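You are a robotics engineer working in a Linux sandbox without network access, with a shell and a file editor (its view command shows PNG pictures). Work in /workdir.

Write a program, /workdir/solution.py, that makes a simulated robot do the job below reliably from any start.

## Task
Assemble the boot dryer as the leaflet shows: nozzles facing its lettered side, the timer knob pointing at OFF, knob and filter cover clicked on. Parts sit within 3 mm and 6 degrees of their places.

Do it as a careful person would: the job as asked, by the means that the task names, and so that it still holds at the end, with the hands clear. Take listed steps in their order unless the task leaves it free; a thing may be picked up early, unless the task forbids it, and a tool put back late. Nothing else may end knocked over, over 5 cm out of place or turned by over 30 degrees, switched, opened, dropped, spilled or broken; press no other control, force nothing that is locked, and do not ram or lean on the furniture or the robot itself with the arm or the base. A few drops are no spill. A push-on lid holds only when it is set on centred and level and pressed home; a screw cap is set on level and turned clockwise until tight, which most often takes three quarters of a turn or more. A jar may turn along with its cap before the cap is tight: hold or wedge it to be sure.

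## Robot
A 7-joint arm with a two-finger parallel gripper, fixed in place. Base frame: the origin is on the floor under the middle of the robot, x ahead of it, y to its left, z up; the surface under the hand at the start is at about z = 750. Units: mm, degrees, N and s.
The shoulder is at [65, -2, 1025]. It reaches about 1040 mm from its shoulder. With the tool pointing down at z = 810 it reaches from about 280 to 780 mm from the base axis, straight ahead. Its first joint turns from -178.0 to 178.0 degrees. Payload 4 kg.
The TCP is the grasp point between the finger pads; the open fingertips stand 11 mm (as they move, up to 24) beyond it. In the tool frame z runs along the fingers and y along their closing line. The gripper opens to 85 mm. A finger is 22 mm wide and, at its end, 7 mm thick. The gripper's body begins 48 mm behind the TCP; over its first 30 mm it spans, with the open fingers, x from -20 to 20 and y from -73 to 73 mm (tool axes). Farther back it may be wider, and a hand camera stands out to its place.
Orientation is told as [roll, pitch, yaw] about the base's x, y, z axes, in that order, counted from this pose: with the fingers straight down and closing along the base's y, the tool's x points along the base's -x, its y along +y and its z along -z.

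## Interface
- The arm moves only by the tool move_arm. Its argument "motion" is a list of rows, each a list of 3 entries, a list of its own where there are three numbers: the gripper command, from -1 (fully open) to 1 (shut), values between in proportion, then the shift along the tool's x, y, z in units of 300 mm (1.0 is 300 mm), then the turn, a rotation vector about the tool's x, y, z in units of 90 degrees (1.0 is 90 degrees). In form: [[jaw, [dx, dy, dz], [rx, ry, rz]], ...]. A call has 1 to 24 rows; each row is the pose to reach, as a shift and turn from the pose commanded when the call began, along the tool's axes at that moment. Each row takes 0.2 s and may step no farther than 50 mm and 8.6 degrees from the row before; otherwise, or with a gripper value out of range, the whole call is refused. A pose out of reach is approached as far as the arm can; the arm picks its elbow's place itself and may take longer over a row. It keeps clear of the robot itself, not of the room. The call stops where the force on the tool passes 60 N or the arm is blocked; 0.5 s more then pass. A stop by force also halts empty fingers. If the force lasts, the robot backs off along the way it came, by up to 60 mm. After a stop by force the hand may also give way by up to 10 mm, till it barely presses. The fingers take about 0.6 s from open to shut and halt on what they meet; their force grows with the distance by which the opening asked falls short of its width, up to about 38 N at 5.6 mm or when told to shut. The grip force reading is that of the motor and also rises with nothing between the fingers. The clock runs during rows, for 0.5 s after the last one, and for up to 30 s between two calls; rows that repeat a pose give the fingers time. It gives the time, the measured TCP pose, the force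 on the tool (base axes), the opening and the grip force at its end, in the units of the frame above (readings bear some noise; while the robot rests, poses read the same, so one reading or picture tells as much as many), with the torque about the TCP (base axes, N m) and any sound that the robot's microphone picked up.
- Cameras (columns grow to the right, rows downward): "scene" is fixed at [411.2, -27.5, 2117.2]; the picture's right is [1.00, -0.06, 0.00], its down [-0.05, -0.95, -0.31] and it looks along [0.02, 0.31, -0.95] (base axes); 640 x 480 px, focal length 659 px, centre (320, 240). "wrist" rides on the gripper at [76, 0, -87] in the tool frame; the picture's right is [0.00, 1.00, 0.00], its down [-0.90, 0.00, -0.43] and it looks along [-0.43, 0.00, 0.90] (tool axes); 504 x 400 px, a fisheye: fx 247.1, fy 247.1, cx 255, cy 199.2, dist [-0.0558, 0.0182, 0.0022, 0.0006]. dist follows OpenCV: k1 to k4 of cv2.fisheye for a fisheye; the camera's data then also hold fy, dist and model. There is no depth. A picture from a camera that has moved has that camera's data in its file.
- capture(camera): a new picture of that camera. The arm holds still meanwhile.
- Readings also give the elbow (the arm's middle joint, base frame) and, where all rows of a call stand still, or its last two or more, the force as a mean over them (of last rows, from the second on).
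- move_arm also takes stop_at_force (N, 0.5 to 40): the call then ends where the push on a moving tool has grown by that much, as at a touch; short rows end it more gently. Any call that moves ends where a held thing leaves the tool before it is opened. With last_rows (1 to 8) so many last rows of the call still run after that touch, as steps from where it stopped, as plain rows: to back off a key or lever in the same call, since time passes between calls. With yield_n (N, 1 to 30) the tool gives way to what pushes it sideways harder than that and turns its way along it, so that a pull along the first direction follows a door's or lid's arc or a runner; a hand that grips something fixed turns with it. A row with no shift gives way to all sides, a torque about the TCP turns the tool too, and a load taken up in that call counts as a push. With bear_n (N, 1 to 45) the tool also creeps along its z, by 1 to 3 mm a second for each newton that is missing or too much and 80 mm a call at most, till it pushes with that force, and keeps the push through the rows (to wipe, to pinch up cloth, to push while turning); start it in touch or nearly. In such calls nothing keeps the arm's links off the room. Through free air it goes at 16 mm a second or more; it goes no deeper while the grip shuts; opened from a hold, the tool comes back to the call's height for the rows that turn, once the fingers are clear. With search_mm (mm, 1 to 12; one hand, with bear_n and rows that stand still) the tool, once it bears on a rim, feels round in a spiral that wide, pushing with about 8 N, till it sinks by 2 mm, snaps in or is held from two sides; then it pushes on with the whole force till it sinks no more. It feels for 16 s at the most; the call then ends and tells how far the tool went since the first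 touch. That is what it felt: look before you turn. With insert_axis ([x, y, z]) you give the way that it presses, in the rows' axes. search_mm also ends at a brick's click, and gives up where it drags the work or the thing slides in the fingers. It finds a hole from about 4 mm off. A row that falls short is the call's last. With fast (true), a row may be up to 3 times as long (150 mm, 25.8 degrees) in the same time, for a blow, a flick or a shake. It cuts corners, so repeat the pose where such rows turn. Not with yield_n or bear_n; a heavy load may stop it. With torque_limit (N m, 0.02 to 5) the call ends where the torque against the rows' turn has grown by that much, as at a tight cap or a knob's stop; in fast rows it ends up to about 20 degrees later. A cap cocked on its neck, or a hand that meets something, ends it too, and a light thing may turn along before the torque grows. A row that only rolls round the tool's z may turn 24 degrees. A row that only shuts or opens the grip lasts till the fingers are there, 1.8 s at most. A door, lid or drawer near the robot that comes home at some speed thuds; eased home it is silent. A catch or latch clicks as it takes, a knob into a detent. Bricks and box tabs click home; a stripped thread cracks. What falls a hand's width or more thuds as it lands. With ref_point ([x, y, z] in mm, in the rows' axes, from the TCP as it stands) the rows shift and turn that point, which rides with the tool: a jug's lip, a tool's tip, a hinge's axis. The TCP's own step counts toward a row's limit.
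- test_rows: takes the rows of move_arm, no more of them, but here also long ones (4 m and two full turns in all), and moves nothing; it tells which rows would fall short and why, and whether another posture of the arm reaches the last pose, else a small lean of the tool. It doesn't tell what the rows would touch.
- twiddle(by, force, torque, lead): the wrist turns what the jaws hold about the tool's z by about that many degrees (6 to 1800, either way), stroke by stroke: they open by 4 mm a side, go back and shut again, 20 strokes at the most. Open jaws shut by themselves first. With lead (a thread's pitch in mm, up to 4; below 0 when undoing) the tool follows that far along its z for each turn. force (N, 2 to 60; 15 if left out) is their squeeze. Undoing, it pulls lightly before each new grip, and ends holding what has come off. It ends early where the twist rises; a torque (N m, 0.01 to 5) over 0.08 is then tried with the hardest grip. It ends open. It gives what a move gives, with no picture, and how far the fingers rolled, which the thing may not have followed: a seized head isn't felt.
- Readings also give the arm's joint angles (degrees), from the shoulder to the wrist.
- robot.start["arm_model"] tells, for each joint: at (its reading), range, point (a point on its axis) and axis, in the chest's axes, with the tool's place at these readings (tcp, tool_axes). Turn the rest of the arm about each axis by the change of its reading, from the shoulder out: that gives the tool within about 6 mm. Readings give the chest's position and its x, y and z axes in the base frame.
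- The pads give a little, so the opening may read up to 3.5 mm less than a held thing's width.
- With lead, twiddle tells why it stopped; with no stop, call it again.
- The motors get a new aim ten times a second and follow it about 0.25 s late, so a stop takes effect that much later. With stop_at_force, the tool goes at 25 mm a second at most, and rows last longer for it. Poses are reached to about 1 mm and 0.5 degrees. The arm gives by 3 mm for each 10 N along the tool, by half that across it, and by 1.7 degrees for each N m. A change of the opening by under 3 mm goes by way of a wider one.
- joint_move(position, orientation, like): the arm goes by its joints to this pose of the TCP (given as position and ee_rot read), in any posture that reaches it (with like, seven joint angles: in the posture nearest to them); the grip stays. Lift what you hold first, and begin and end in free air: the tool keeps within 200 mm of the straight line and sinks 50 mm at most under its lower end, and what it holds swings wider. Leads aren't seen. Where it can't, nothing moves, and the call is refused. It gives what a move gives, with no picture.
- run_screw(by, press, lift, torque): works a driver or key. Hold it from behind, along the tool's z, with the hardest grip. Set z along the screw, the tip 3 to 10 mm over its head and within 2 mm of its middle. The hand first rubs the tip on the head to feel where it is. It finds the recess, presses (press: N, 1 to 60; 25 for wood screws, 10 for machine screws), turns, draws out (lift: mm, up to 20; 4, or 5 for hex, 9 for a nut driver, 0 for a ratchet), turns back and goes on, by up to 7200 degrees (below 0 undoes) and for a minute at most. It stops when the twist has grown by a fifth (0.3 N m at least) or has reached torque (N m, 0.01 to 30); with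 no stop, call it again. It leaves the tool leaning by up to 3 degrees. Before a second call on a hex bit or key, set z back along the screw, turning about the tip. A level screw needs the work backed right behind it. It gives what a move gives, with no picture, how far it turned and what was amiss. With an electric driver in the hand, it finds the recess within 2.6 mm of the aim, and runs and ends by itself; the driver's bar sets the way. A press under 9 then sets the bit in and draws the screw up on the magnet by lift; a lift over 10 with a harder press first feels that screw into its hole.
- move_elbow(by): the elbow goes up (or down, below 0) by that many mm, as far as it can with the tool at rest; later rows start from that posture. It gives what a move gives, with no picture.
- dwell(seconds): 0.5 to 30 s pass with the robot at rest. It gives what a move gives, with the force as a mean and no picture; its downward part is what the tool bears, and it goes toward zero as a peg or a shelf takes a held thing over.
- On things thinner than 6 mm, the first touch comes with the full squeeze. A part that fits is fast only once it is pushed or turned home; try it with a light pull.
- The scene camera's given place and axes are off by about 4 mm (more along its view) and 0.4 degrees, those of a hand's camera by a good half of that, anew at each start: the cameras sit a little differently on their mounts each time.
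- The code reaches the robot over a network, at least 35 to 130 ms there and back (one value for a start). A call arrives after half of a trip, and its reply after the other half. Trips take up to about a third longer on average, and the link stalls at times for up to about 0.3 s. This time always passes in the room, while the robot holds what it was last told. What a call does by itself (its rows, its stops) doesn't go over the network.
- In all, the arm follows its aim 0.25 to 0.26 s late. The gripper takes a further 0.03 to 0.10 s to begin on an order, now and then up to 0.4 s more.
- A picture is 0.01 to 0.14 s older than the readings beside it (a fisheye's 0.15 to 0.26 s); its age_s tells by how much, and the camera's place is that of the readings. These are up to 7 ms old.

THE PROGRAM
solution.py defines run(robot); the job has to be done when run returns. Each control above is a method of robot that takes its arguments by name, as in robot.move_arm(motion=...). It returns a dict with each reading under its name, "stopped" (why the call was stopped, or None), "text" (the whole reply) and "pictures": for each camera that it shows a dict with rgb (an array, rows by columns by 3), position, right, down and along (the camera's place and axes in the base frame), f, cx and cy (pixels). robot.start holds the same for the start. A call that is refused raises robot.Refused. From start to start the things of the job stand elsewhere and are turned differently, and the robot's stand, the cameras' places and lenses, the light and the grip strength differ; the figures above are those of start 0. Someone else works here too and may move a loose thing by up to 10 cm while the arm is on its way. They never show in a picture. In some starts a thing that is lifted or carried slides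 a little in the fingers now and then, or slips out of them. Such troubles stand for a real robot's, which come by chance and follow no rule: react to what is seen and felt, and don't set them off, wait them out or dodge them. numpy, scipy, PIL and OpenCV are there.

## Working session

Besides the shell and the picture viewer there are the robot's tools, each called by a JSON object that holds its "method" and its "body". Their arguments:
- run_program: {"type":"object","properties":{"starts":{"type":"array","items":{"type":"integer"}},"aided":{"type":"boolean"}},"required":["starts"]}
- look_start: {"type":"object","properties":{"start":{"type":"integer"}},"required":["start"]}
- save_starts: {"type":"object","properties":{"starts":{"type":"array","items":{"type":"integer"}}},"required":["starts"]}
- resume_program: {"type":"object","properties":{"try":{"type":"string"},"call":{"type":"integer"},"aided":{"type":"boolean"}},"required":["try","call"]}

Start 0 reads:
clock: 0.0
position: [247.5, 387.6, 1092.0]
ee_rot: [0.0, 0.0, 0.0]
wrist_force: [0.3, 0.4, -0.2]
wrist_torque: [-0.01, -0.02, 0.0]
width: 85.3
gripper_force: 0.0
joint angles: [71.7, 16.1, 10.7, 79.1, -3.0, 85.1, 118.9]
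elbow: [104.4, 109.9, 1427.2]
chest position: [0.0, -0.1, 1024.8]
chest axes: [[1.0, 0.0004, 0.0], [-0.0004, 1.0, 0.0], [0.0, 0.0, 1.0]]
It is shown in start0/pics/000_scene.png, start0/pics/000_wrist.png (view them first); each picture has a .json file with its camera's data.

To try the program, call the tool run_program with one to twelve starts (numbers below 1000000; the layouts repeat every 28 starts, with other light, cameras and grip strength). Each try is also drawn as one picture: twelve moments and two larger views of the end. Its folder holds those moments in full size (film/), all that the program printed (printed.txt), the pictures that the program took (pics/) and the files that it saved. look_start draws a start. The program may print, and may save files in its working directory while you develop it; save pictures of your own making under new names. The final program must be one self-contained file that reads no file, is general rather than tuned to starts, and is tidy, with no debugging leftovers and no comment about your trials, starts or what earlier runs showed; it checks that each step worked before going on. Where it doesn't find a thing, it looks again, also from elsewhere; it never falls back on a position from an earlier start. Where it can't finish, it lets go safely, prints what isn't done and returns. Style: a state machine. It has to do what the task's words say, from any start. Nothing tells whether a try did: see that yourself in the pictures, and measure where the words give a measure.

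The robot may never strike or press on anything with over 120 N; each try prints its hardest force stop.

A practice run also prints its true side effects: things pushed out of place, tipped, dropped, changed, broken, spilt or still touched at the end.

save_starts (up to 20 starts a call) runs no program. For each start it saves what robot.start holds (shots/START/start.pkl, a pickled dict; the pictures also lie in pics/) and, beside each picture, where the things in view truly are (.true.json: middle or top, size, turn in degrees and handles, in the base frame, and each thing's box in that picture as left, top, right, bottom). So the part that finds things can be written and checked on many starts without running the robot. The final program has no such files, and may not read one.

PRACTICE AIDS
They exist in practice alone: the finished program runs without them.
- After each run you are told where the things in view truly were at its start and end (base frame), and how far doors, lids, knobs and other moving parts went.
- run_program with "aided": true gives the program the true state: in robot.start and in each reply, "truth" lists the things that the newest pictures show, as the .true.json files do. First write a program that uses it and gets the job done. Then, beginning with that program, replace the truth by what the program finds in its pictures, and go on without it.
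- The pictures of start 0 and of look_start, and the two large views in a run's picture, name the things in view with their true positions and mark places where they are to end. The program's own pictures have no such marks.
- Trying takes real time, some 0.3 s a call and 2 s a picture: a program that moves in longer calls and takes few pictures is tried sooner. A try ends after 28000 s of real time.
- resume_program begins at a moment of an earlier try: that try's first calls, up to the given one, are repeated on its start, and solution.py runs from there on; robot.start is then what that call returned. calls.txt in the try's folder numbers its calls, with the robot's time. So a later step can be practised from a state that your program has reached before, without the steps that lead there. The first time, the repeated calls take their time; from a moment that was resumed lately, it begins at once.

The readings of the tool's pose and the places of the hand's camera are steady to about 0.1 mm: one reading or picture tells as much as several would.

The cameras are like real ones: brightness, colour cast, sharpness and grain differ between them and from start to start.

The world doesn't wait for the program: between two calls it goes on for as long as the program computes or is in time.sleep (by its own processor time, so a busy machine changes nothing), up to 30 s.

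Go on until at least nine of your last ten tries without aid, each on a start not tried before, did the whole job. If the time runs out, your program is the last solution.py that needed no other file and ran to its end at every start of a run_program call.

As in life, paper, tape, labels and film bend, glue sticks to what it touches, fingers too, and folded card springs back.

```bash
cd /workdir; ls -laR . | head -50; cat start0/pics/*.json
```

```text
.:
total 16
drwxr-xr-x  4 agent agent 4096 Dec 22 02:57 .
drwxr-xr-x 22 root  root  4096 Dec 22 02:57 ..
drwxr-xr-x  2 agent agent 4096 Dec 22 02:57 pics
drwxr-xr-x  3 agent agent 4096 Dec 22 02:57 start0

./pics:
total 8
drwxr-xr-x 2 agent agent 4096 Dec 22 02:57 .
drwxr-xr-x 4 agent agent 4096 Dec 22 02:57 ..

./start0:
total 12
drwxr-xr-x 3 agent agent 4096 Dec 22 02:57 .
drwxr-xr-x 4 agent agent 4096 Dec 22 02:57 ..
drwxr-xr-x 2 agent agent 4096 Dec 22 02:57 pics

./start0/pics:
total 744
drwxr-xr-x 2 agent agent   4096 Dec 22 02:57 .
drwxr-xr-x 3 agent agent   4096 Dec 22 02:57 ..
-rw-r--r-- 1 agent agent    194 Jan  1  1970 000_scene.json
-rw-r--r-- 1 agent agent 440796 Jan  1  1970 000_scene.png
-rw-r--r-- 1 agent agent    269 Jan  1  1970 000_wrist.json
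-rw-r--r-- 1 agent agent 299630 Jan  1  1970 000_wrist.png
{"position": [411.2, -27.5, 2117.2], "right": [0.9984, -0.056, 0.0], "down": [-0.0532, -0.949, -0.3107], "along": [0.0174, 0.3102, -0.9505], "f": 659.4, "cx": 320.0, "cy": 240.0, "age_s": 0.041}{"position": [172.1, 388.4, 1179.4], "right": [-0.0019, 1.0, -0.0005], "down": [0.9028, 0.002, 0.4301], "along": [0.4301, 0.0004, -0.9028], "f": 247.1, "cx": 255.0, "cy": 199.2, "fy": 247.1, "dist": [-0.0558, 0.0182, 0.0022, 0.0006], "model": "fisheye", "age_s": 0.193}
```

View /workdir/start0/pics/000_scene.png

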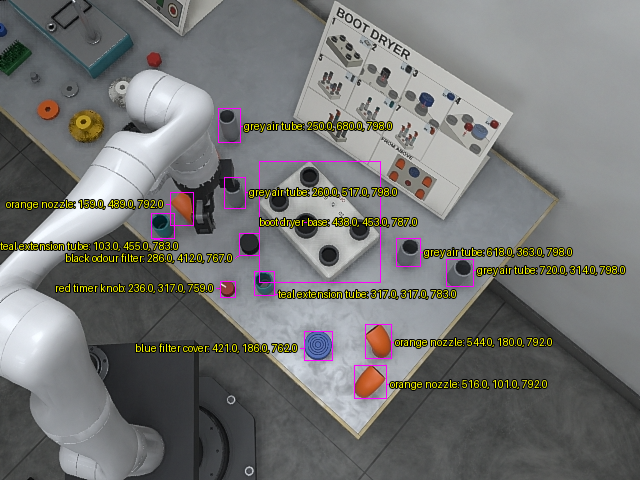

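View /workdir/start0/pics/000_wrist.png

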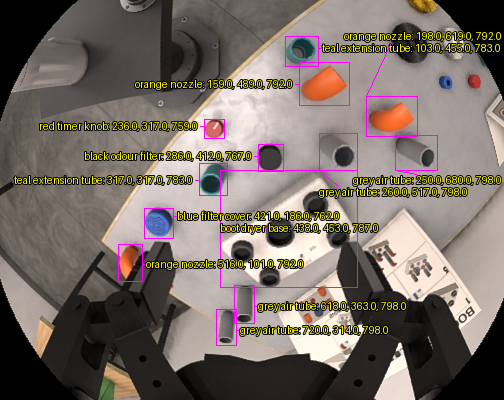

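{"method": "save_starts", "body": {"starts": [0,1,2,3,4,5,6,7,8,9,10,11,12,13,14,15,16,17,18,19]}}

```text
shots/0: start.pkl, pics/000_scene.true.json, pics/000_wrist.true.json
shots/1: start.pkl, pics/000_scene.true.json, pics/000_wrist.true.json
shots/2: start.pkl, pics/000_scene.true.json, pics/000_wrist.true.json
shots/3: start.pkl, pics/000_scene.true.json, pics/000_wrist.true.json
shots/4: start.pkl, pics/000_scene.true.json, pics/000_wrist.true.json
shots/5: start.pkl, pics/000_scene.true.json, pics/000_wrist.true.json
shots/6: start.pkl, pics/000_scene.true.json, pics/000_wrist.true.json
shots/7: start.pkl, pics/000_scene.true.json, pics/000_wrist.true.json
shots/8: start.pkl, pics/000_scene.true.json, pics/000_wrist.true.json
shots/9: start.pkl, pics/000_scene.true.json, pics/000_wrist.true.json
shots/10: start.pkl, pics/000_scene.true.json, pics/000_wrist.true.json
shots/11: start.pkl, pics/000_scene.true.json, pics/000_wrist.true.json
shots/12: start.pkl, pics/000_scene.true.json, pics/000_wrist.true.json
shots/13: start.pkl, pics/000_scene.true.json, pics/000_wrist.true.json
shots/14: start.pkl, pics/000_scene.true.json, pics/000_wrist.true.json
shots/15: start.pkl, pics/000_scene.true.json, pics/000_wrist.true.json
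shots/16: start.pkl, pics/000_scene.true.json, pics/000_wrist.true.json
shots/17: start.pkl, pics/000_scene.true.json, pics/000_wrist.true.json
shots/18: start.pkl, pics/000_scene.true.json, pics/000_wrist.true.json
shots/19: start.pkl, pics/000_scene.true.json, pics/000_wrist.true.json
```

```bash
cd /workdir; nproc; free -g; python3 -c "import sys,numpy,scipy,cv2,PIL;print(sys.version,numpy.__version__,scipy.__version__,cv2.__version__)"; pip list 2>/dev/null | head -50
```

```text
2
               total        used        free      shared  buff/cache   available
Mem:               3           0           3           0           0           3
Swap:              0           0           0
3.13.15 (main, Aug  5 2026, 12:25:43) [GCC 15.3.0] 2.3.5 1.16.1 4.12.0
```

{"method": "save_starts", "body": {"starts": [20,21,22,23,24,25,26,27]}}

```text
shots/20: start.pkl, pics/000_scene.true.json, pics/000_wrist.true.json
shots/21: start.pkl, pics/000_scene.true.json, pics/000_wrist.true.json
shots/22: start.pkl, pics/000_scene.true.json, pics/000_wrist.true.json
shots/23: start.pkl, pics/000_scene.true.json, pics/000_wrist.true.json
shots/24: start.pkl, pics/000_scene.true.json, pics/000_wrist.true.json
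shots/25: start.pkl, pics/000_scene.true.json, pics/000_wrist.true.json
shots/26: start.pkl, pics/000_scene.true.json, pics/000_wrist.true.json
shots/27: start.pkl, pics/000_scene.true.json, pics/000_wrist.true.json
```

```bash
cd /workdir; ls -R shots/0; cat shots/0/pics/000_scene.true.json; echo; python3 -c "
import pickle
d=pickle.load(open('shots/0/start.pkl','rb'))
for k,v in d.items():
    if k!='pictures': print(k,':',v)
    else:
        for c,p in v.items(): print(c,{a:(b if a!='rgb' else b.shape) for a,b in p.items()})
"
```

```text
shots/0:
pics
start.pkl

shots/0/pics:
000_scene.json
000_scene.png
000_scene.true.json
000_wrist.json
000_wrist.png
000_wrist.true.json
{"time_s": 0.0, "things": [{"name": "boot dryer base", "centre": [438.0, 453.0, 787.0], "size": [230.0, 150.0, 74.0], "yaw": 128.0, "tilt": 0, "foot_top_z": [750.0, 824.0], "box": [259, 161, 380, 282]}, {"name": "grey air tube", "centre": [250.0, 680.0, 798.0], "size": [38.0, 38.0, 96.0], "yaw": 147.0, "tilt": 0, "foot_top_z": [750.0, 846.0], "box": [218, 108, 240, 142]}, {"name": "orange nozzle", "centre": [159.0, 489.0, 792.0], "size": [42.0, 57.0, 83.0], "yaw": -135.0, "tilt": 0, "foot_top_z": [750.0, 833.0], "box": [170, 192, 193, 225]}, {"name": "grey air tube", "centre": [720.0, 314.0, 798.0], "size": [38.0, 38.0, 96.0], "yaw": -25.0, "tilt": 0, "foot_top_z": [750.0, 846.0], "box": [446, 259, 473, 286]}, {"name": "orange nozzle", "centre": [516.0, 101.0, 792.0], "size": [42.0, 57.0, 83.0], "yaw": 133.0, "tilt": 0, "foot_top_z": [750.0, 833.0], "box": [354, 365, 386, 398]}, {"name": "grey air tube", "centre": [260.0, 517.0, 798.0], "size": [38.0, 38.0, 96.0], "yaw": -61.0, "tilt": 0, "foot_top_z": [750.0, 846.0], "box": [224, 177, 245, 208]}, {"name": "teal extension tube", "centre": [103.0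, 455.0, 783.0], "size": [38.0, 38.0, 66.0], "yaw": -38.0, "tilt": 0, "foot_top_z": [750.0, 816.0], "box": [151, 213, 174, 238]}, {"name": "orange nozzle", "centre": [198.0, 619.0, 792.0], "size": [42.0, 57.0, 83.0], "yaw": -129.0, "tilt": 0, "foot_top_z": [750.0, 833.0]}, {"name": "grey air tube", "centre": [618.0, 363.0, 798.0], "size": [38.0, 38.0, 96.0], "yaw": -145.0, "tilt": 0, "foot_top_z": [750.0, 846.0], "box": [396, 238, 420, 266]}, {"name": "teal extension tube", "centre": [317.0, 317.0, 783.0], "size": [38.0, 38.0, 66.0], "yaw": 34.0, "tilt": 0, "foot_top_z": [750.0, 816.0], "box": [254, 271, 274, 295]}, {"name": "orange nozzle", "centre": [544.0, 180.0, 792.0], "size": [42.0, 57.0, 83.0], "yaw": -146.0, "tilt": 0, "foot_top_z": [750.0, 833.0], "box": [365, 324, 391, 358]}, {"name": "black odour filter", "centre": [286.0, 412.0, 767.0], "size": [40.0, 40.0, 34.0], "yaw": -24.0, "tilt": 0, "foot_top_z": [750.0, 784.0], "box": [239, 233, 259, 255]}, {"name": "blue filter cover", "centre": [421.0, 186.0, 762.0], "size": [57.0, 57.0, 24.0], "yaw": -1.0, "tilt": 0, "foot_top_z": [750.0, 774.0], "box": [304, 331, 332, 360]}, {"name": "red timer knob", "centre": [236.0, 317.0, 759.0], "size": [32.0, 32.0, 19.0], "yaw": -126.0, "tilt": 0, "foot_top_z": [750.0, 769.0], "box": [220, 281, 235, 297]}]}
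stopped : None
text : clock: 0.0
position: [247.5, 387.6, 1092.0]
ee_rot: [0.0, 0.0, 0.0]
wrist_force: [0.3, 0.4, -0.2]
wrist_torque: [-0.01, -0.02, 0.0]
width: 85.3
gripper_force: 0.0
joint angles: [71.7, 16.1, 10.7, 79.1, -3.0, 85.1, 118.9]
elbow: [104.4, 109.9, 1427.2]
chest position: [0.0, -0.1, 1024.8]
chest axes: [[1.0, 0.0004, 0.0], [-0.0004, 1.0, 0.0], [0.0, 0.0, 1.0]]
clock : 0.0
position : [247.5, 387.6, 1092.0]
ee_rot : [0.0, 0.0, 0.0]
wrist_force : [0.3, 0.4, -0.2]
wrist_torque : [-0.01, -0.02, 0.0]
width : 85.3
gripper_force : 0.0
joint angles : [71.7, 16.1, 10.7, 79.1, -3.0, 85.1, 118.9]
elbow : [104.4, 109.9, 1427.2]
chest position : [0.0, -0.1, 1024.8]
chest axes : [[1.0, 0.0004, 0.0], [-0.0004, 1.0, 0.0], [0.0, 0.0, 1.0]]
scene {'position': array([ 411.2,  -27.5, 2117.2]), 'right': array([ 0.9984, -0.056 ,  0.    ]), 'down': array([-0.0532, -0.949 , -0.3107]), 'along': array([ 0.0174,  0.3102, -0.9505]), 'f': 659.4, 'cx': 320.0, 'cy': 240.0, 'age_s': 0.041, 'rgb': (480, 640, 3)}
wrist {'position': array([ 172.1,  388.4, 1179.4]), 'right': array([-1.9e-03,  1.0e+00, -5.0e-04]), 'down': array([0.9028, 0.002 , 0.4301]), 'along': array([ 4.301e-01,  4.000e-04, -9.028e-01]), 'f': 247.1, 'cx': 255.0, 'cy': 199.2, 'fy': 247.1, 'dist': array([-0.0558,  0.0182,  0.0022,  0.0006]), 'model': 'fisheye', 'age_s': 0.193, 'rgb': (400, 504, 3)}
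arm_model : {'at': [71.66, 16.08, 10.73, 79.08, -2.96, 85.12, 118.93], 'range': [[-175.0, 175.0], [-126.0, 126.0], [-175.0, 175.0], [2.0, 145.0], [-175.0, 175.0], [-117.0, 117.0], [-175.0, 175.0]], 'point': [[60.0, 0.0, -128.4], [65.1, -1.7, 0.0], [89.5, 51.6, 202.2], [102.2, 110.0, 404.0], [197.0, 294.8, 385.9], [247.9, 387.3, 376.9], [247.8, 387.4, 209.4]], 'axis': [[0.0, 0.0, 1.0], [-0.9492, 0.3147, 0.0], [-0.0871, -0.2629, -0.9609], [-0.8763, 0.4789, -0.0516], [-0.4817, -0.8722, 0.0852], [-0.8754, 0.4835, 0.0], [0.0, 0.0001, 1.0]], 'slides': [False, False, False, False, False, False, False], 'tcp': [247.8, 387.3, 67.4], 'tool_axes': [[-1.0, -0.0004, 0.0], [-0.0004, 1.0, -0.0001], [0.0, -0.0001, -1.0]]}
```

```bash
cd /workdir; cat > mont.py <<'E'
import sys, cv2, numpy as np
def mont(files, out, cols=3, scale=1.0):
    ims=[cv2.imread(f) if isinstance(f,str) else f for f in files]
    ims=[cv2.resize(i,None,fx=scale,fy=scale,interpolation=cv2.INTER_CUBIC) for i in ims]
    h=max(i.shape[0] for i in ims); w=max(i.shape[1] for i in ims)
    rows=(len(ims)+cols-1)//cols
    M=np.zeros((rows*h,cols*w,3),np.uint8)
    for k,i in enumerate(ims):
        M[k//cols*h:k//cols*h+i.shape[0],k%cols*w:k%cols*w+i.shape[1]]=i
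    cv2.imwrite(out,M)
if __name__=='__main__':
    mont(sys.argv[4:],sys.argv[1],int(sys.argv[2]),float(sys.argv[3]))
E
mkdir -p v; python3 mont.py v/a.png 3 1 shots/{0,1,2,3,4,5}/pics/000_scene.png;python3 mont.py v/b.png 3 1 shots/{6,7,8,9,10,11}/pics/000_scene.png
python3 -c "
import cv2
i=cv2.imread('shots/0/pics/000_scene.png')[0:230,280:530]
cv2.imwrite('v/l.png',cv2.resize(i,None,fx=4.5,fy=4.5,interpolation=cv2.INTER_CUBIC))"
```

```text
(no output)
```

View /workdir/v/a.png

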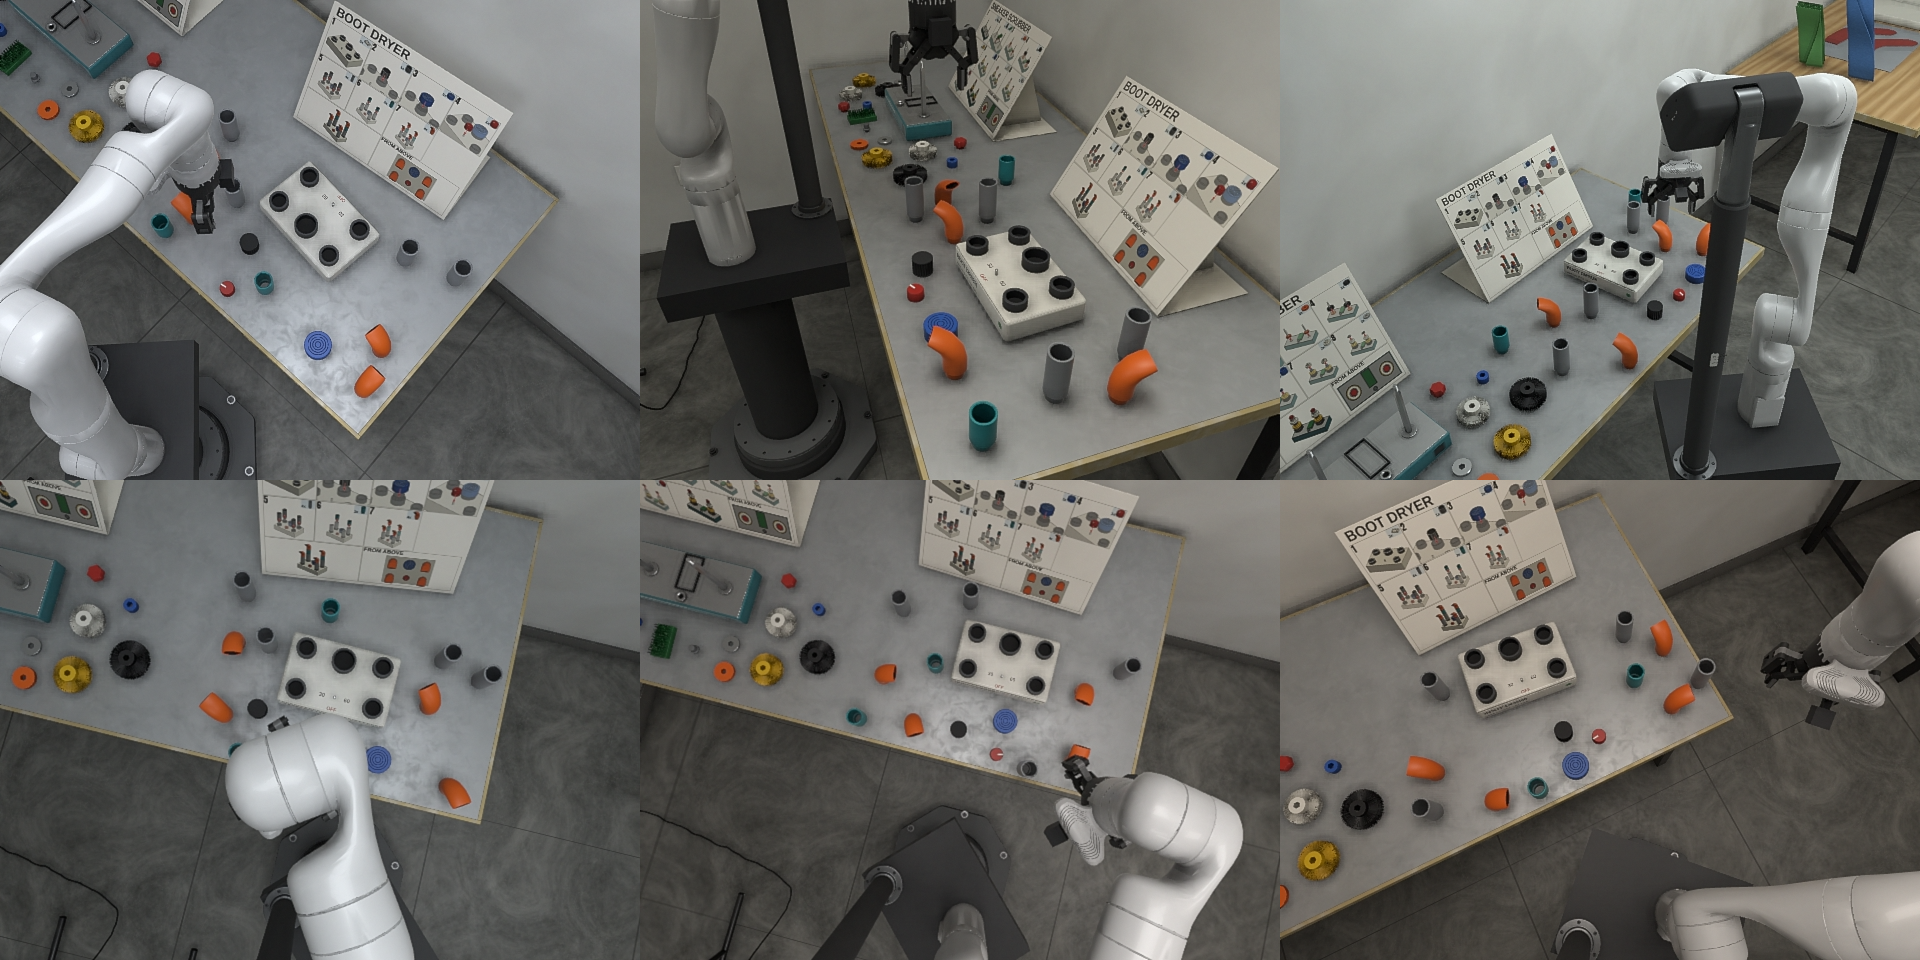

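View /workdir/v/l.png

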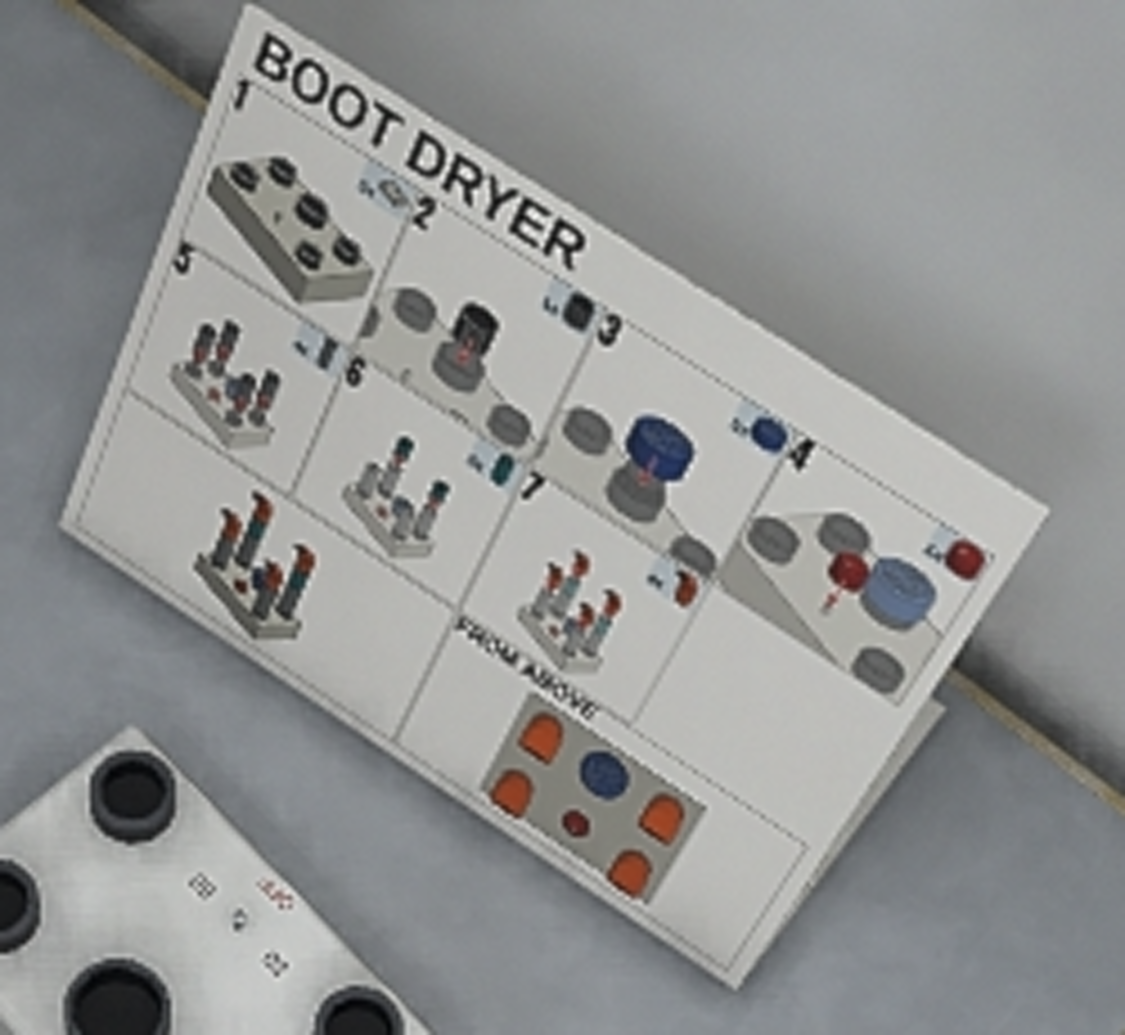

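```bash
cd /workdir; python3 mont.py v/b.png 4 0.78 shots/{6..17}/pics/000_scene.png; python3 mont.py v/c.png 4 0.78 shots/{18..27}/pics/000_scene.png
python3 - <<'E'
import json,pickle,numpy as np
for s in range(28):
    d=pickle.load(open(f'shots/{s}/start.pkl','rb'))
    T={}
    for c in('scene','wrist'):
        for t in json.load(open(f'shots/{s}/pics/000_{c}.true.json'))['things']:
            T[(t['name'],tuple(t['centre']))]=t
    T=list(T.values())
    b=[t for t in T if 'base' in t['name']]
    r=[np.hypot(*t['centre'][:2]) for t in T]
    P=np.array([t['centre'][:2] for t in T if 'base' not in t['name']]);D=np.linalg.norm(P[:,None]-P[None],axis=2)+np.eye(len(P))*1e4
    print(s,len(T),d['position'],d['ee_rot'],'base',b[0]['centre'],b[0]['yaw'],b[0]['size'],'r %.0f %.0f'%(min(r),max(r)),'mind %.0f'%D.min(),'tilt',max(t['tilt'] for t in T),'cam',d['pictures']['scene']['position'],d['pictures']['scene']['f'],d['pictures']['wrist']['f'], d['arm_model']['point'][1])
E
```

```text
0 14 [247.5, 387.6, 1092.0] [0.0, 0.0, 0.0] base [438.0, 453.0, 787.0] 128.0 [230.0, 150.0, 74.0] r 395 785 mind 66 tilt 0 cam [ 411.2  -27.5 2117.2] 659.4 247.1 [65.1, -1.7, 0.0]
1 15 [162.1, 408.1, 1077.4] [0.0, 0.0, 0.0] base [354.0, 497.0, 787.0] 4.0 [230.0, 150.0, 74.0] r 387 838 mind 72 tilt 0 cam [1042.2  174.8 1416.7] 550.2 247.1 [65.2, -1.3, 0.0]
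2 14 [438.2, 139.5, 1025.5] [0.0, 0.0, 0.0] base [535.0, 266.0, 787.0] -129.0 [230.0, 150.0, 74.0] r 350 841 mind 93 tilt 0 cam [-803.   437.3 1948.8] 659.4 247.1 [58.0, -5.0, 0.0]
3 14 [142.3, 396.5, 1102.7] [0.0, 0.0, 0.0] base [287.0, 516.0, 787.0] -46.0 [230.0, 150.0, 74.0] r 414 813 mind 69 tilt 0 cam [ 153.8  396.6 1777.2] 479.0 247.1 [65.2, -1.3, 0.0]
4 14 [389.2, 167.7, 1091.2] [0.0, 0.0, 0.0] base [454.0, 473.0, 787.0] -45.0 [230.0, 150.0, 74.0] r 434 794 mind 73 tilt 0 cam [ 247.6  317.3 1830.5] 452.2 247.1 [59.3, -5.3, 0.0]
5 14 [439.8, -28.1, 1081.1] [0.0, 0.0, 0.0] base [432.0, 488.0, 787.0] -49.0 [230.0, 150.0, 74.0] r 398 714 mind 77 tilt 0 cam [  98.1  172.8 1747.8] 465.9 247.1 [64.7, 2.6, 0.0]
6 15 [41.9, 444.2, 1091.0] [0.0, 0.0, 0.0] base [365.0, 488.0, 787.0] -47.0 [230.0, 150.0, 74.0] r 412 776 mind 100 tilt 0 cam [ 166.6  315.9 1748.5] 616.2 247.1 [65.4, 0.3, 0.0]
7 14 [515.6, 183.9, 1088.6] [0.0, -0.1, 0.0] base [401.0, 593.0, 787.0] -58.0 [230.0, 150.0, 74.0] r 480 797 mind 60 tilt 0 cam [ 195.7  541.3 1740. ] 412.0 247.1 [60.0, -5.4, 0.0]
8 14 [412.0, 204.2, 1110.4] [0.0, 0.0, 0.0] base [309.0, 533.0, 787.0] -48.0 [230.0, 150.0, 74.0] r 419 734 mind 68 tilt 0 cam [ -83.5  554.8 1759.5] 444.7 247.1 [60.9, -5.3, 0.0]
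9 15 [194.1, 322.2, 1119.4] [0.0, 0.0, 0.0] base [526.0, 292.0, 787.0] 150.0 [230.0, 150.0, 74.0] r 345 879 mind 79 tilt 0 cam [ 340.5   72.6 1792.2] 622.2 247.1 [64.9, -2.1, 0.0]
10 14 [106.8, 361.6, 1117.4] [0.0, 0.0, 0.0] base [521.0, 508.0, 787.0] -51.0 [230.0, 150.0, 74.0] r 478 830 mind 76 tilt 0 cam [ 159.3  458.  1743.4] 529.0 247.1 [65.3, -0.7, 0.0]
11 15 [92.6, 450.3, 1043.9] [0.0, 0.0, 0.0] base [372.0, 441.0, 787.0] -45.0 [230.0, 150.0, 74.0] r 417 766 mind 72 tilt 0 cam [ 227.1  179.8 1711. ] 632.8 247.1 [65.4, -0.4, 0.0]
12 14 [504.7, -201.8, 1032.9] [0.0, -0.1, 0.0] base [690.0, 148.0, 787.0] -94.0 [230.0, 150.0, 74.0] r 482 878 mind 77 tilt 0 cam [ 392.8  351.2 1741.8] 470.8 247.1 [60.0, -5.4, 0.0]
13 14 [483.2, 248.5, 1018.8] [0.0, 0.0, 0.0] base [382.0, 481.0, 787.0] -45.0 [230.0, 150.0, 74.0] r 418 780 mind 90 tilt 0 cam [ 106.8  322.3 1715.1] 609.0 247.1 [61.3, -5.2, 0.0]
14 14 [298.2, 350.0, 1048.5] [0.0, 0.0, 0.0] base [454.0, 561.0, 787.0] -42.0 [230.0, 150.0, 74.0] r 497 818 mind 66 tilt 0 cam [  25.6  612.3 1745.5] 440.0 247.1 [64.4, -3.1, 0.0]
15 15 [380.3, 260.3, 1116.1] [0.0, 0.0, 0.0] base [563.0, 218.0, 787.0] -50.0 [230.0, 150.0, 74.0] r 354 761 mind 75 tilt 0 cam [ 471.3 -241.2 1774.6] 398.5 247.1 [63.1, -4.4, 0.0]
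16 14 [396.7, 232.5, 1112.6] [0.0, 0.0, 0.0] base [427.0, 465.0, 787.0] -38.0 [230.0, 150.0, 74.0] r 385 842 mind 89 tilt 0 cam [ 115.9  408.2 1792. ] 473.2 247.1 [62.1, -4.9, 0.0]
17 14 [208.3, 422.6, 1042.4] [0.0, 0.0, 0.0] base [456.0, 556.0, 787.0] -58.0 [230.0, 150.0, 74.0] r 482 965 mind 75 tilt 0 cam [ 394.4  175.8 1812.2] 635.5 247.1 [65.0, -1.8, 0.0]
18 14 [257.1, 381.5, 1066.3] [0.0, 0.0, 0.0] base [276.0, 587.0, 787.0] -45.0 [230.0, 150.0, 74.0] r 436 808 mind 76 tilt 0 cam [ -51.2  592.2 1688.4] 478.0 247.1 [64.7, -2.7, 0.0]
19 15 [276.4, 367.2, 1050.0] [0.0, 0.0, 0.0] base [309.0, 419.0, 787.0] -44.0 [230.0, 150.0, 74.0] r 384 857 mind 69 tilt 0 cam [   4.   364.1 1685.2] 553.9 247.1 [64.5, -2.9, 0.0]
20 14 [463.6, 283.5, 1013.4] [0.1, 0.0, 0.0] base [400.0, 622.0, 787.0] -44.0 [230.0, 150.0, 74.0] r 443 740 mind 75 tilt 0 cam [ 138.4  443.1 1789.2] 416.9 247.1 [62.4, -4.8, 0.0]
21 16 [456.6, -55.0, 1092.6] [0.0, -0.1, -0.1] base [441.0, -480.0, 787.0] -90.0 [230.0, 150.0, 74.0] r 363 927 mind 56 tilt 0 cam [ 172.9 -451.6 1809.2] 427.9 247.1 [64.6, 2.7, 0.0]
22 14 [437.9, 311.8, 1089.4] [0.0, 0.0, 0.0] base [361.0, 477.0, 787.0] -43.0 [230.0, 150.0, 74.0] r 444 769 mind 62 tilt 0 cam [ 165.8  406.8 1768.6] 537.0 247.1 [63.3, -4.2, 0.0]
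23 14 [106.5, 454.4, 1060.4] [0.0, 0.0, 0.0] base [320.0, 592.0, 787.0] -29.0 [230.0, 150.0, 74.0] r 403 829 mind 67 tilt 0 cam [ 205.7  347.1 1776.5] 582.5 247.1 [65.4, -0.5, 0.0]
24 14 [458.6, 37.1, 1018.2] [0.0, -0.1, -0.1] base [453.0, 414.0, 787.0] 37.0 [230.0, 150.0, 74.0] r 379 730 mind 69 tilt 0 cam [ 106.1  251.3 1785.8] 426.1 247.1 [64.0, 3.6, 0.0]
25 14 [104.9, 361.3, 1080.2] [0.0, 0.0, 0.0] base [414.0, 490.0, 787.0] -60.0 [230.0, 150.0, 74.0] r 408 744 mind 84 tilt 0 cam [ 244.4  284.5 1821.2] 471.0 247.1 [65.3, -0.7, 0.0]
26 14 [375.0, 266.0, 1093.2] [0.0, 0.0, 0.0] base [392.0, 541.0, 787.0] -47.0 [230.0, 150.0, 74.0] r 396 893 mind 72 tilt 0 cam [-255.9  535.6 1647.6] 548.9 247.1 [62.6, -4.7, 0.0]
27 14 [-22.1, -375.6, 1103.3] [0.0, 0.0, 0.0] base [216.0, -560.0, 787.0] -125.0 [230.0, 150.0, 74.0] r 298 792 mind 84 tilt 0 cam [ 150.7 -227.7 1735.3] 495.1 247.1 [54.7, 1.1, 0.0]
```

View /workdir/v/b.png

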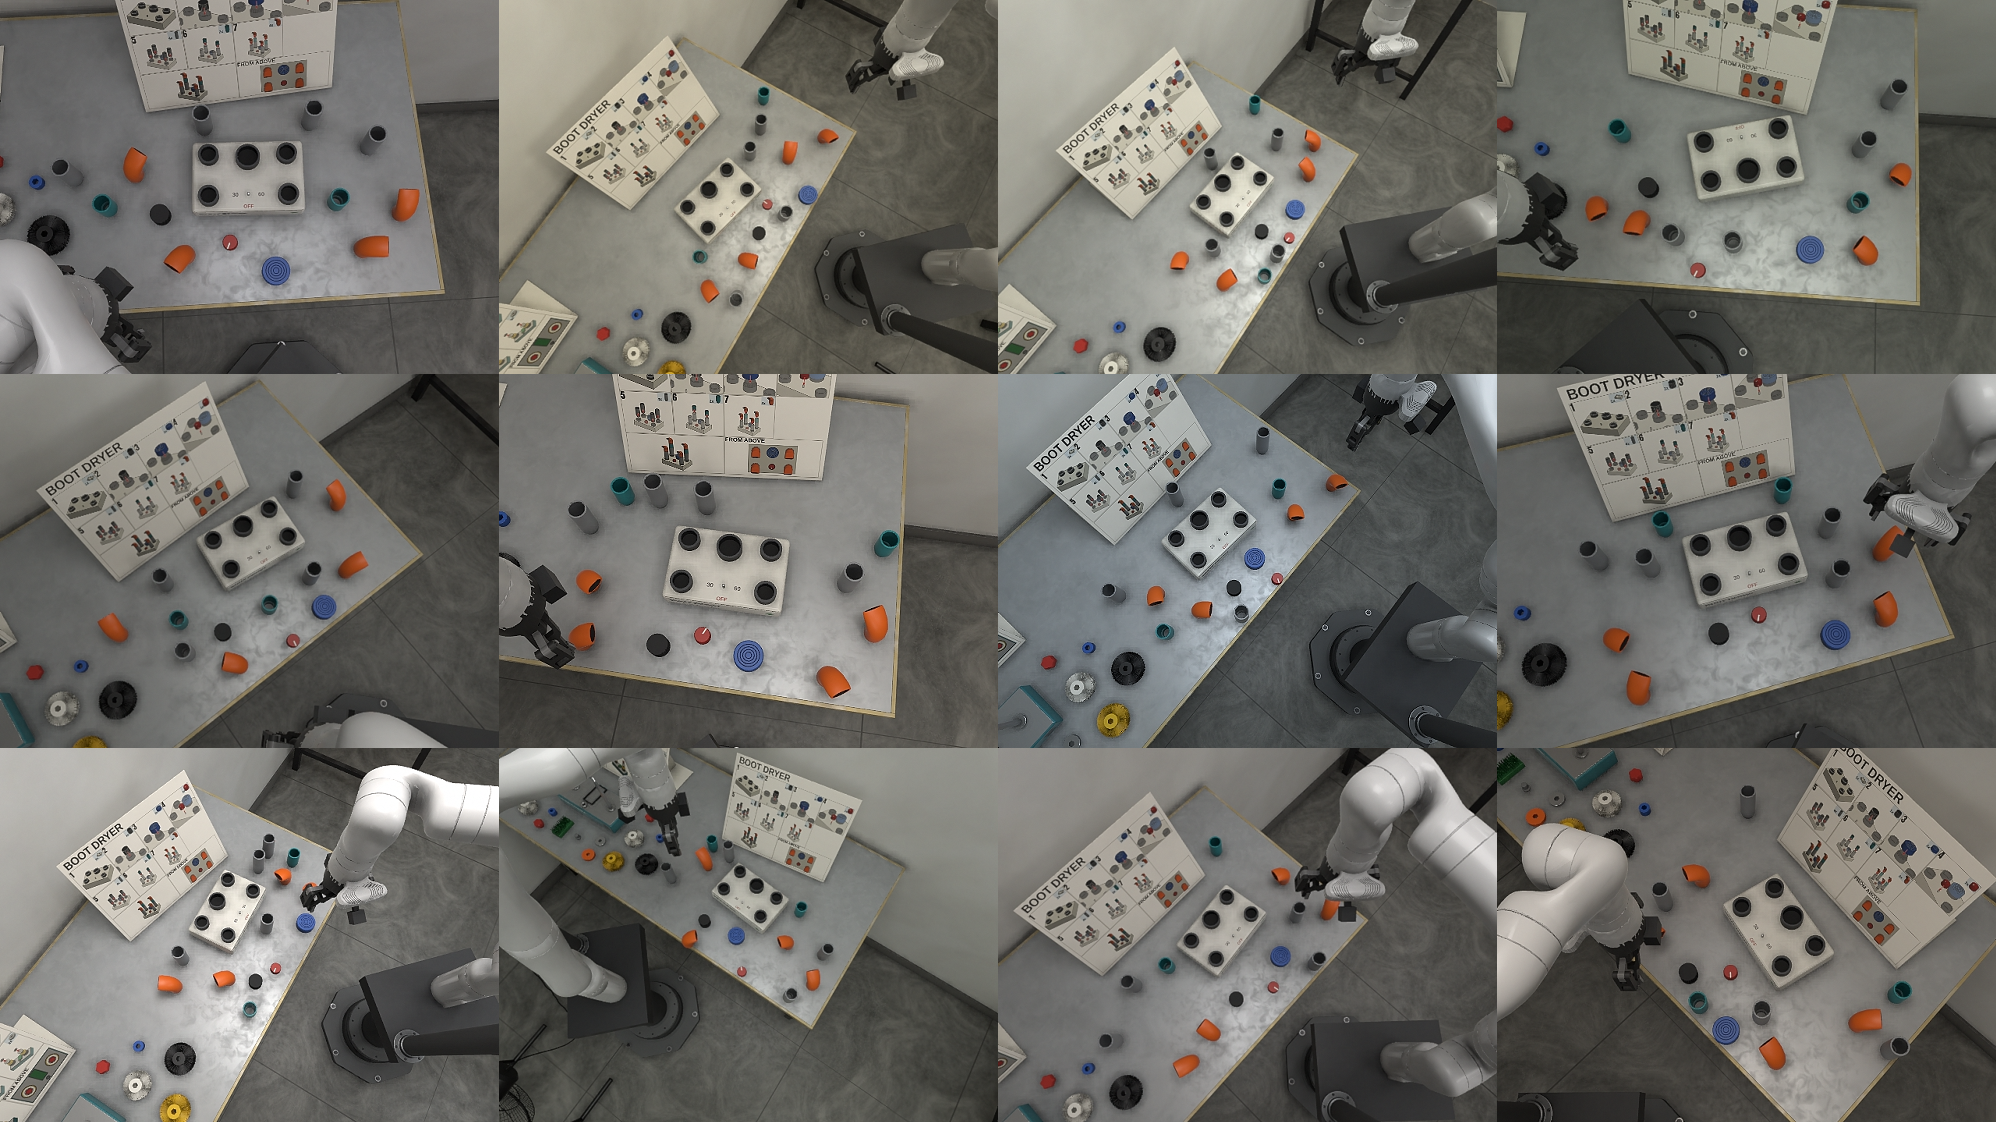

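View /workdir/v/c.png

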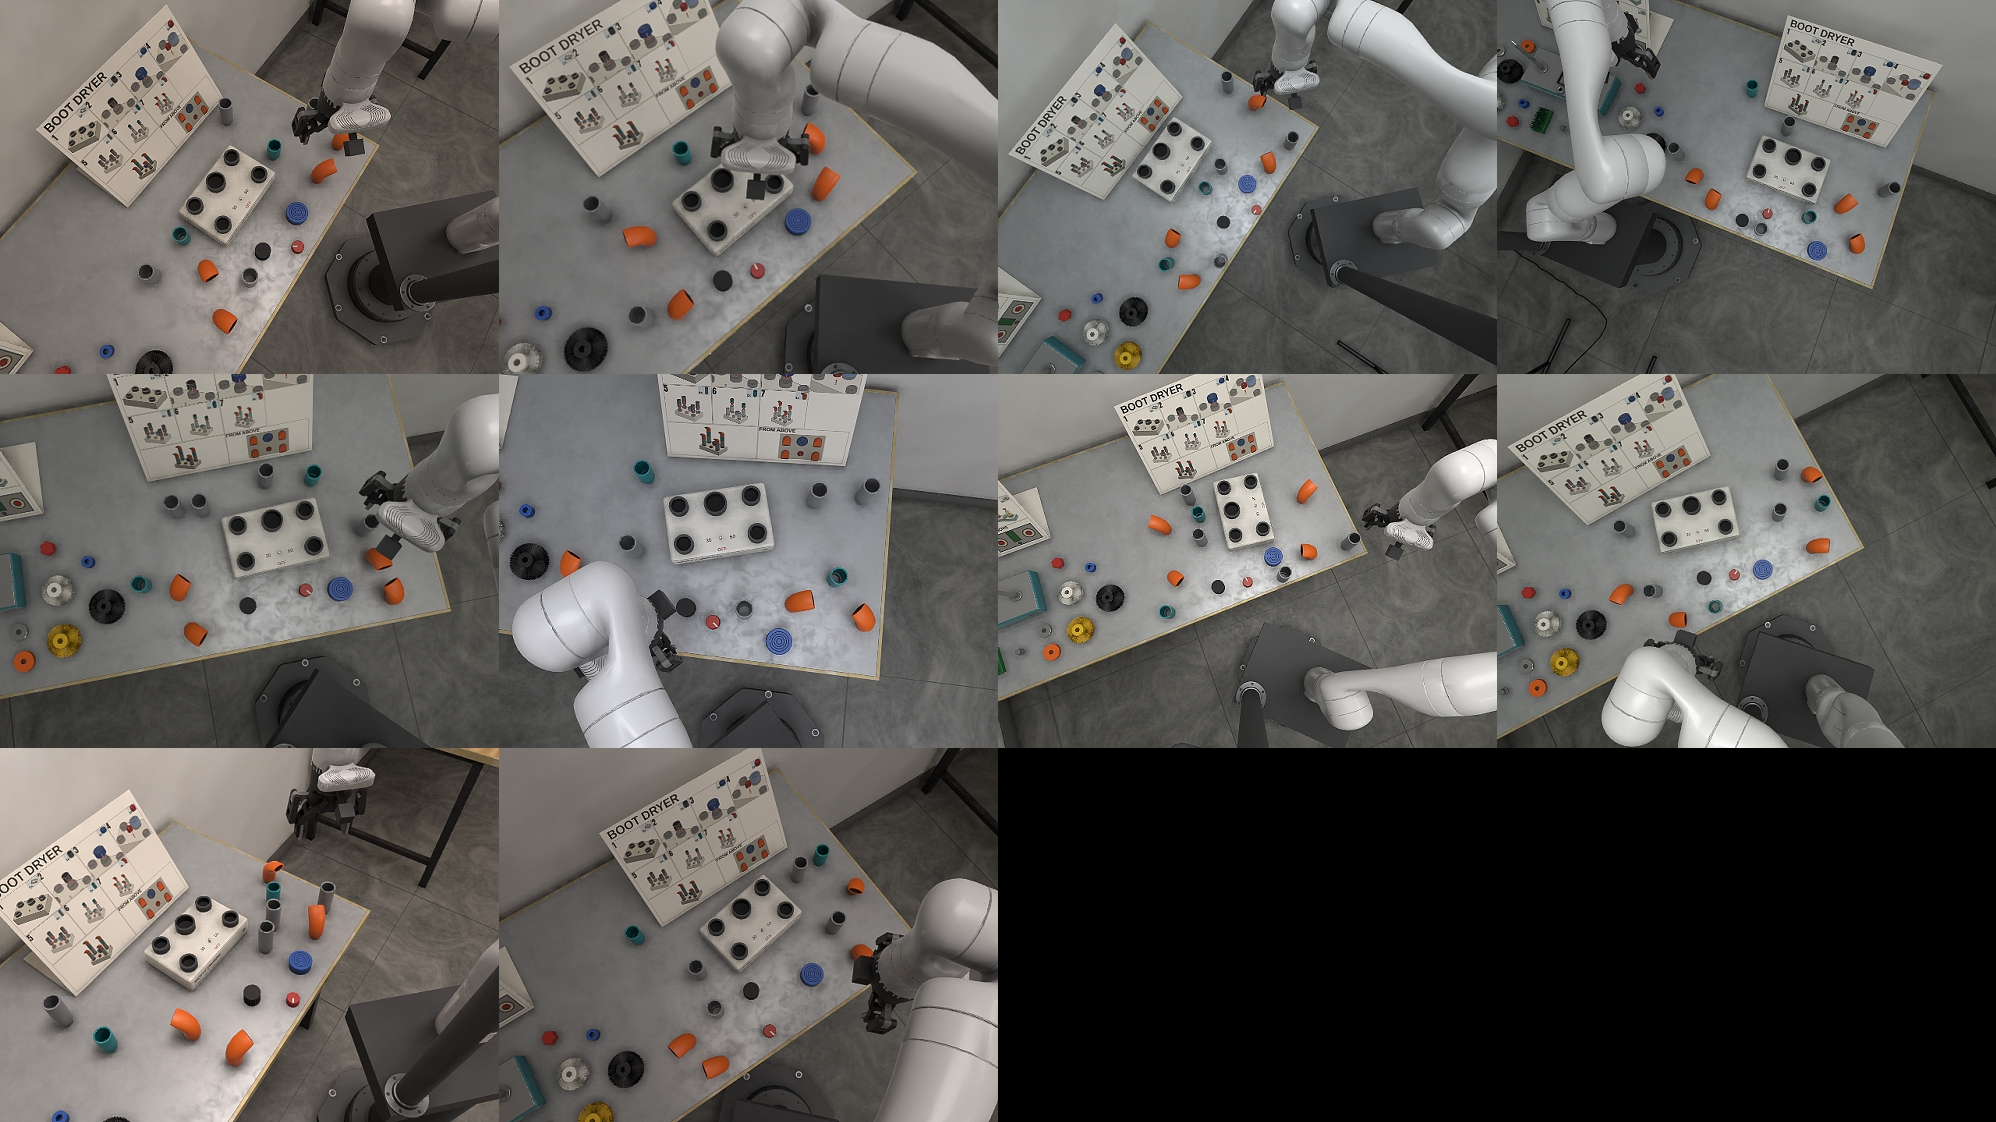

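```bash
cd /workdir; cat > truth.py <<'E'
import json,pickle,numpy as np
def load(s):
    d=pickle.load(open(f'/workdir/shots/{s}/start.pkl','rb'))
    T={}
    for c in('scene','wrist'):
        for t in json.load(open(f'/workdir/shots/{s}/pics/000_{c}.true.json'))['things']:
            T[(t['name'],tuple(t['centre']))]=t
    return d,list(T.values())
E
python3 - <<'E'
from truth import *
names=set()
for s in range(28):
    d,T=load(s)
    b=[t for t in T if 'dryer base' in t['name']][0]
    out=[]
    for t in T:
        names.add((t['name'],tuple(t['size'])))
        r=np.hypot(t['centre'][0]-60,t['centre'][1])
        if r>720 or r<330: out.append((t['name'][:10],t['centre'][:2],round(r)))
    print(s,out, 'maxd from base %.0f'%max(np.hypot(t['centre'][0]-b['centre'][0],t['centre'][1]-b['centre'][1]) for t in T if t['name'].split()[-1] in('tube','nozzle','filter','cover','knob')))
for n in sorted(names):print(n)
E
```

```text
0 [('grey air t', [720.0, 314.0], 731)] maxd from base 361
1 [('grey air t', [557.0, 606.0], 784), ('orange noz', [621.0, 563.0], 795)] maxd from base 389
2 [('orange noz', [216.0, 276.0], 317), ('teal exten', [825.0, 164.0], 782)] maxd from base 385
3 [('grey air t', [221.0, 782.0], 798)] maxd from base 326
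4 [('grey air t', [461.0, 646.0], 760), ('grey air t', [312.0, 713.0], 756)] maxd from base 370
5 [] maxd from base 407
6 [('grey air t', [123.0, 766.0], 769), ('black brus', [4.0, 718.0], 720)] maxd from base 369
7 [('teal exten', [702.0, 378.0], 745)] maxd from base 389
8 [] maxd from base 326
9 [('grey air t', [860.0, 184.0], 821), ('red timer ', [296.0, 178.0], 296)] maxd from base 351
10 [('grey air t', [686.0, 418.0], 753), ('grey air t', [388.0, 698.0], 771), ('orange noz', [261.0, 788.0], 813)] maxd from base 382
11 [('teal exten', [298.0, 706.0], 745), ('black brus', [3.0, 718.0], 720)] maxd from base 319
12 [('grey air t', [833.0, 131.0], 784), ('grey air t', [762.0, 437.0], 827)] maxd from base 386
13 [('grey air t', [231.0, 745.0], 764), ('teal exten', [362.0, 667.0], 732)] maxd from base 327
14 [('grey air t', [343.0, 727.0], 780), ('orange noz', [270.0, 772.0], 800)] maxd from base 306
15 [('orange noz', [339.0, 101.0], 297)] maxd from base 363
16 [('grey air t', [131.0, 750.0], 753), ('grey air t', [276.0, 707.0], 739), ('teal exten', [691.0, 482.0], 794)] maxd from base 411
17 [('grey air t', [393.0, 881.0], 942), ('teal exten', [710.0, 411.0], 769)] maxd from base 347
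18 [('grey air t', [106.0, 801.0], 802), ('teal exten', [185.0, 719.0], 730)] maxd from base 351
19 [('grey air t', [246.0, 704.0], 728), ('leaflet', [553.0, 655.0], 820)] maxd from base 311
20 [] maxd from base 375
21 [('orange noz', [399.0, -679.0], 759), ('grey air t', [489.0, -787.0], 896), ('orange noz', [299.0, -749.0], 786), ('black brus', [360.0, -45.0], 303)] maxd from base 351
22 [('grey air t', [287.0, 713.0], 748)] maxd from base 331
23 [('teal exten', [259.0, 788.0], 813)] maxd from base 380
24 [] maxd from base 390
25 [] maxd from base 366
26 [('grey air t', [242.0, 860.0], 879), ('teal exten', [162.0, 762.0], 769)] maxd from base 353
27 [('orange noz', [223.0, -197.0], 256), ('grey air t', [120.0, -724.0], 726), ('teal exten', [67.0, -789.0], 789), ('red timer ', [117.0, -301.0], 306)] maxd from base 363
('black brush', (84.0, 84.0, 32.0))
('black odour filter', (40.0, 40.0, 34.0))
('blue filter cover', (57.0, 57.0, 24.0))
('blue spacer', (28.0, 28.0, 18.0))
('boot dryer base', (230.0, 150.0, 74.0))
('grey air tube', (38.0, 38.0, 96.0))
('leaflet', (420.0, 193.0, 265.0))
('orange nozzle', (42.0, 57.0, 83.0))
('red timer knob', (32.0, 32.0, 19.0))
('teal extension tube', (38.0, 38.0, 66.0))
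```

{"method": "look_start", "body": {"start": 1}}

```text
clock: 0.0
position: [162.1, 408.1, 1077.4]
ee_rot: [0.0, 0.0, 0.0]
wrist_force: [-0.6, 0.9, -0.3]
wrist_torque: [0.01, 0.01, -0.06]
width: 85.0
gripper_force: 0.0
joint angles: [76.1, 15.1, 0.5, 83.0, -0.1, 81.9, 104.4]
elbow: [92.2, 103.7, 1432.1]
chest position: [0.1, 0.0, 1025.0]
chest axes: [[1.0, 0.0, 0.0], [0.0, 1.0, 0.0], [0.0, 0.0, 1.0]]
pictures: runs/003_start1/pics/000_scene.png, runs/003_start1/pics/000_wrist.png
```

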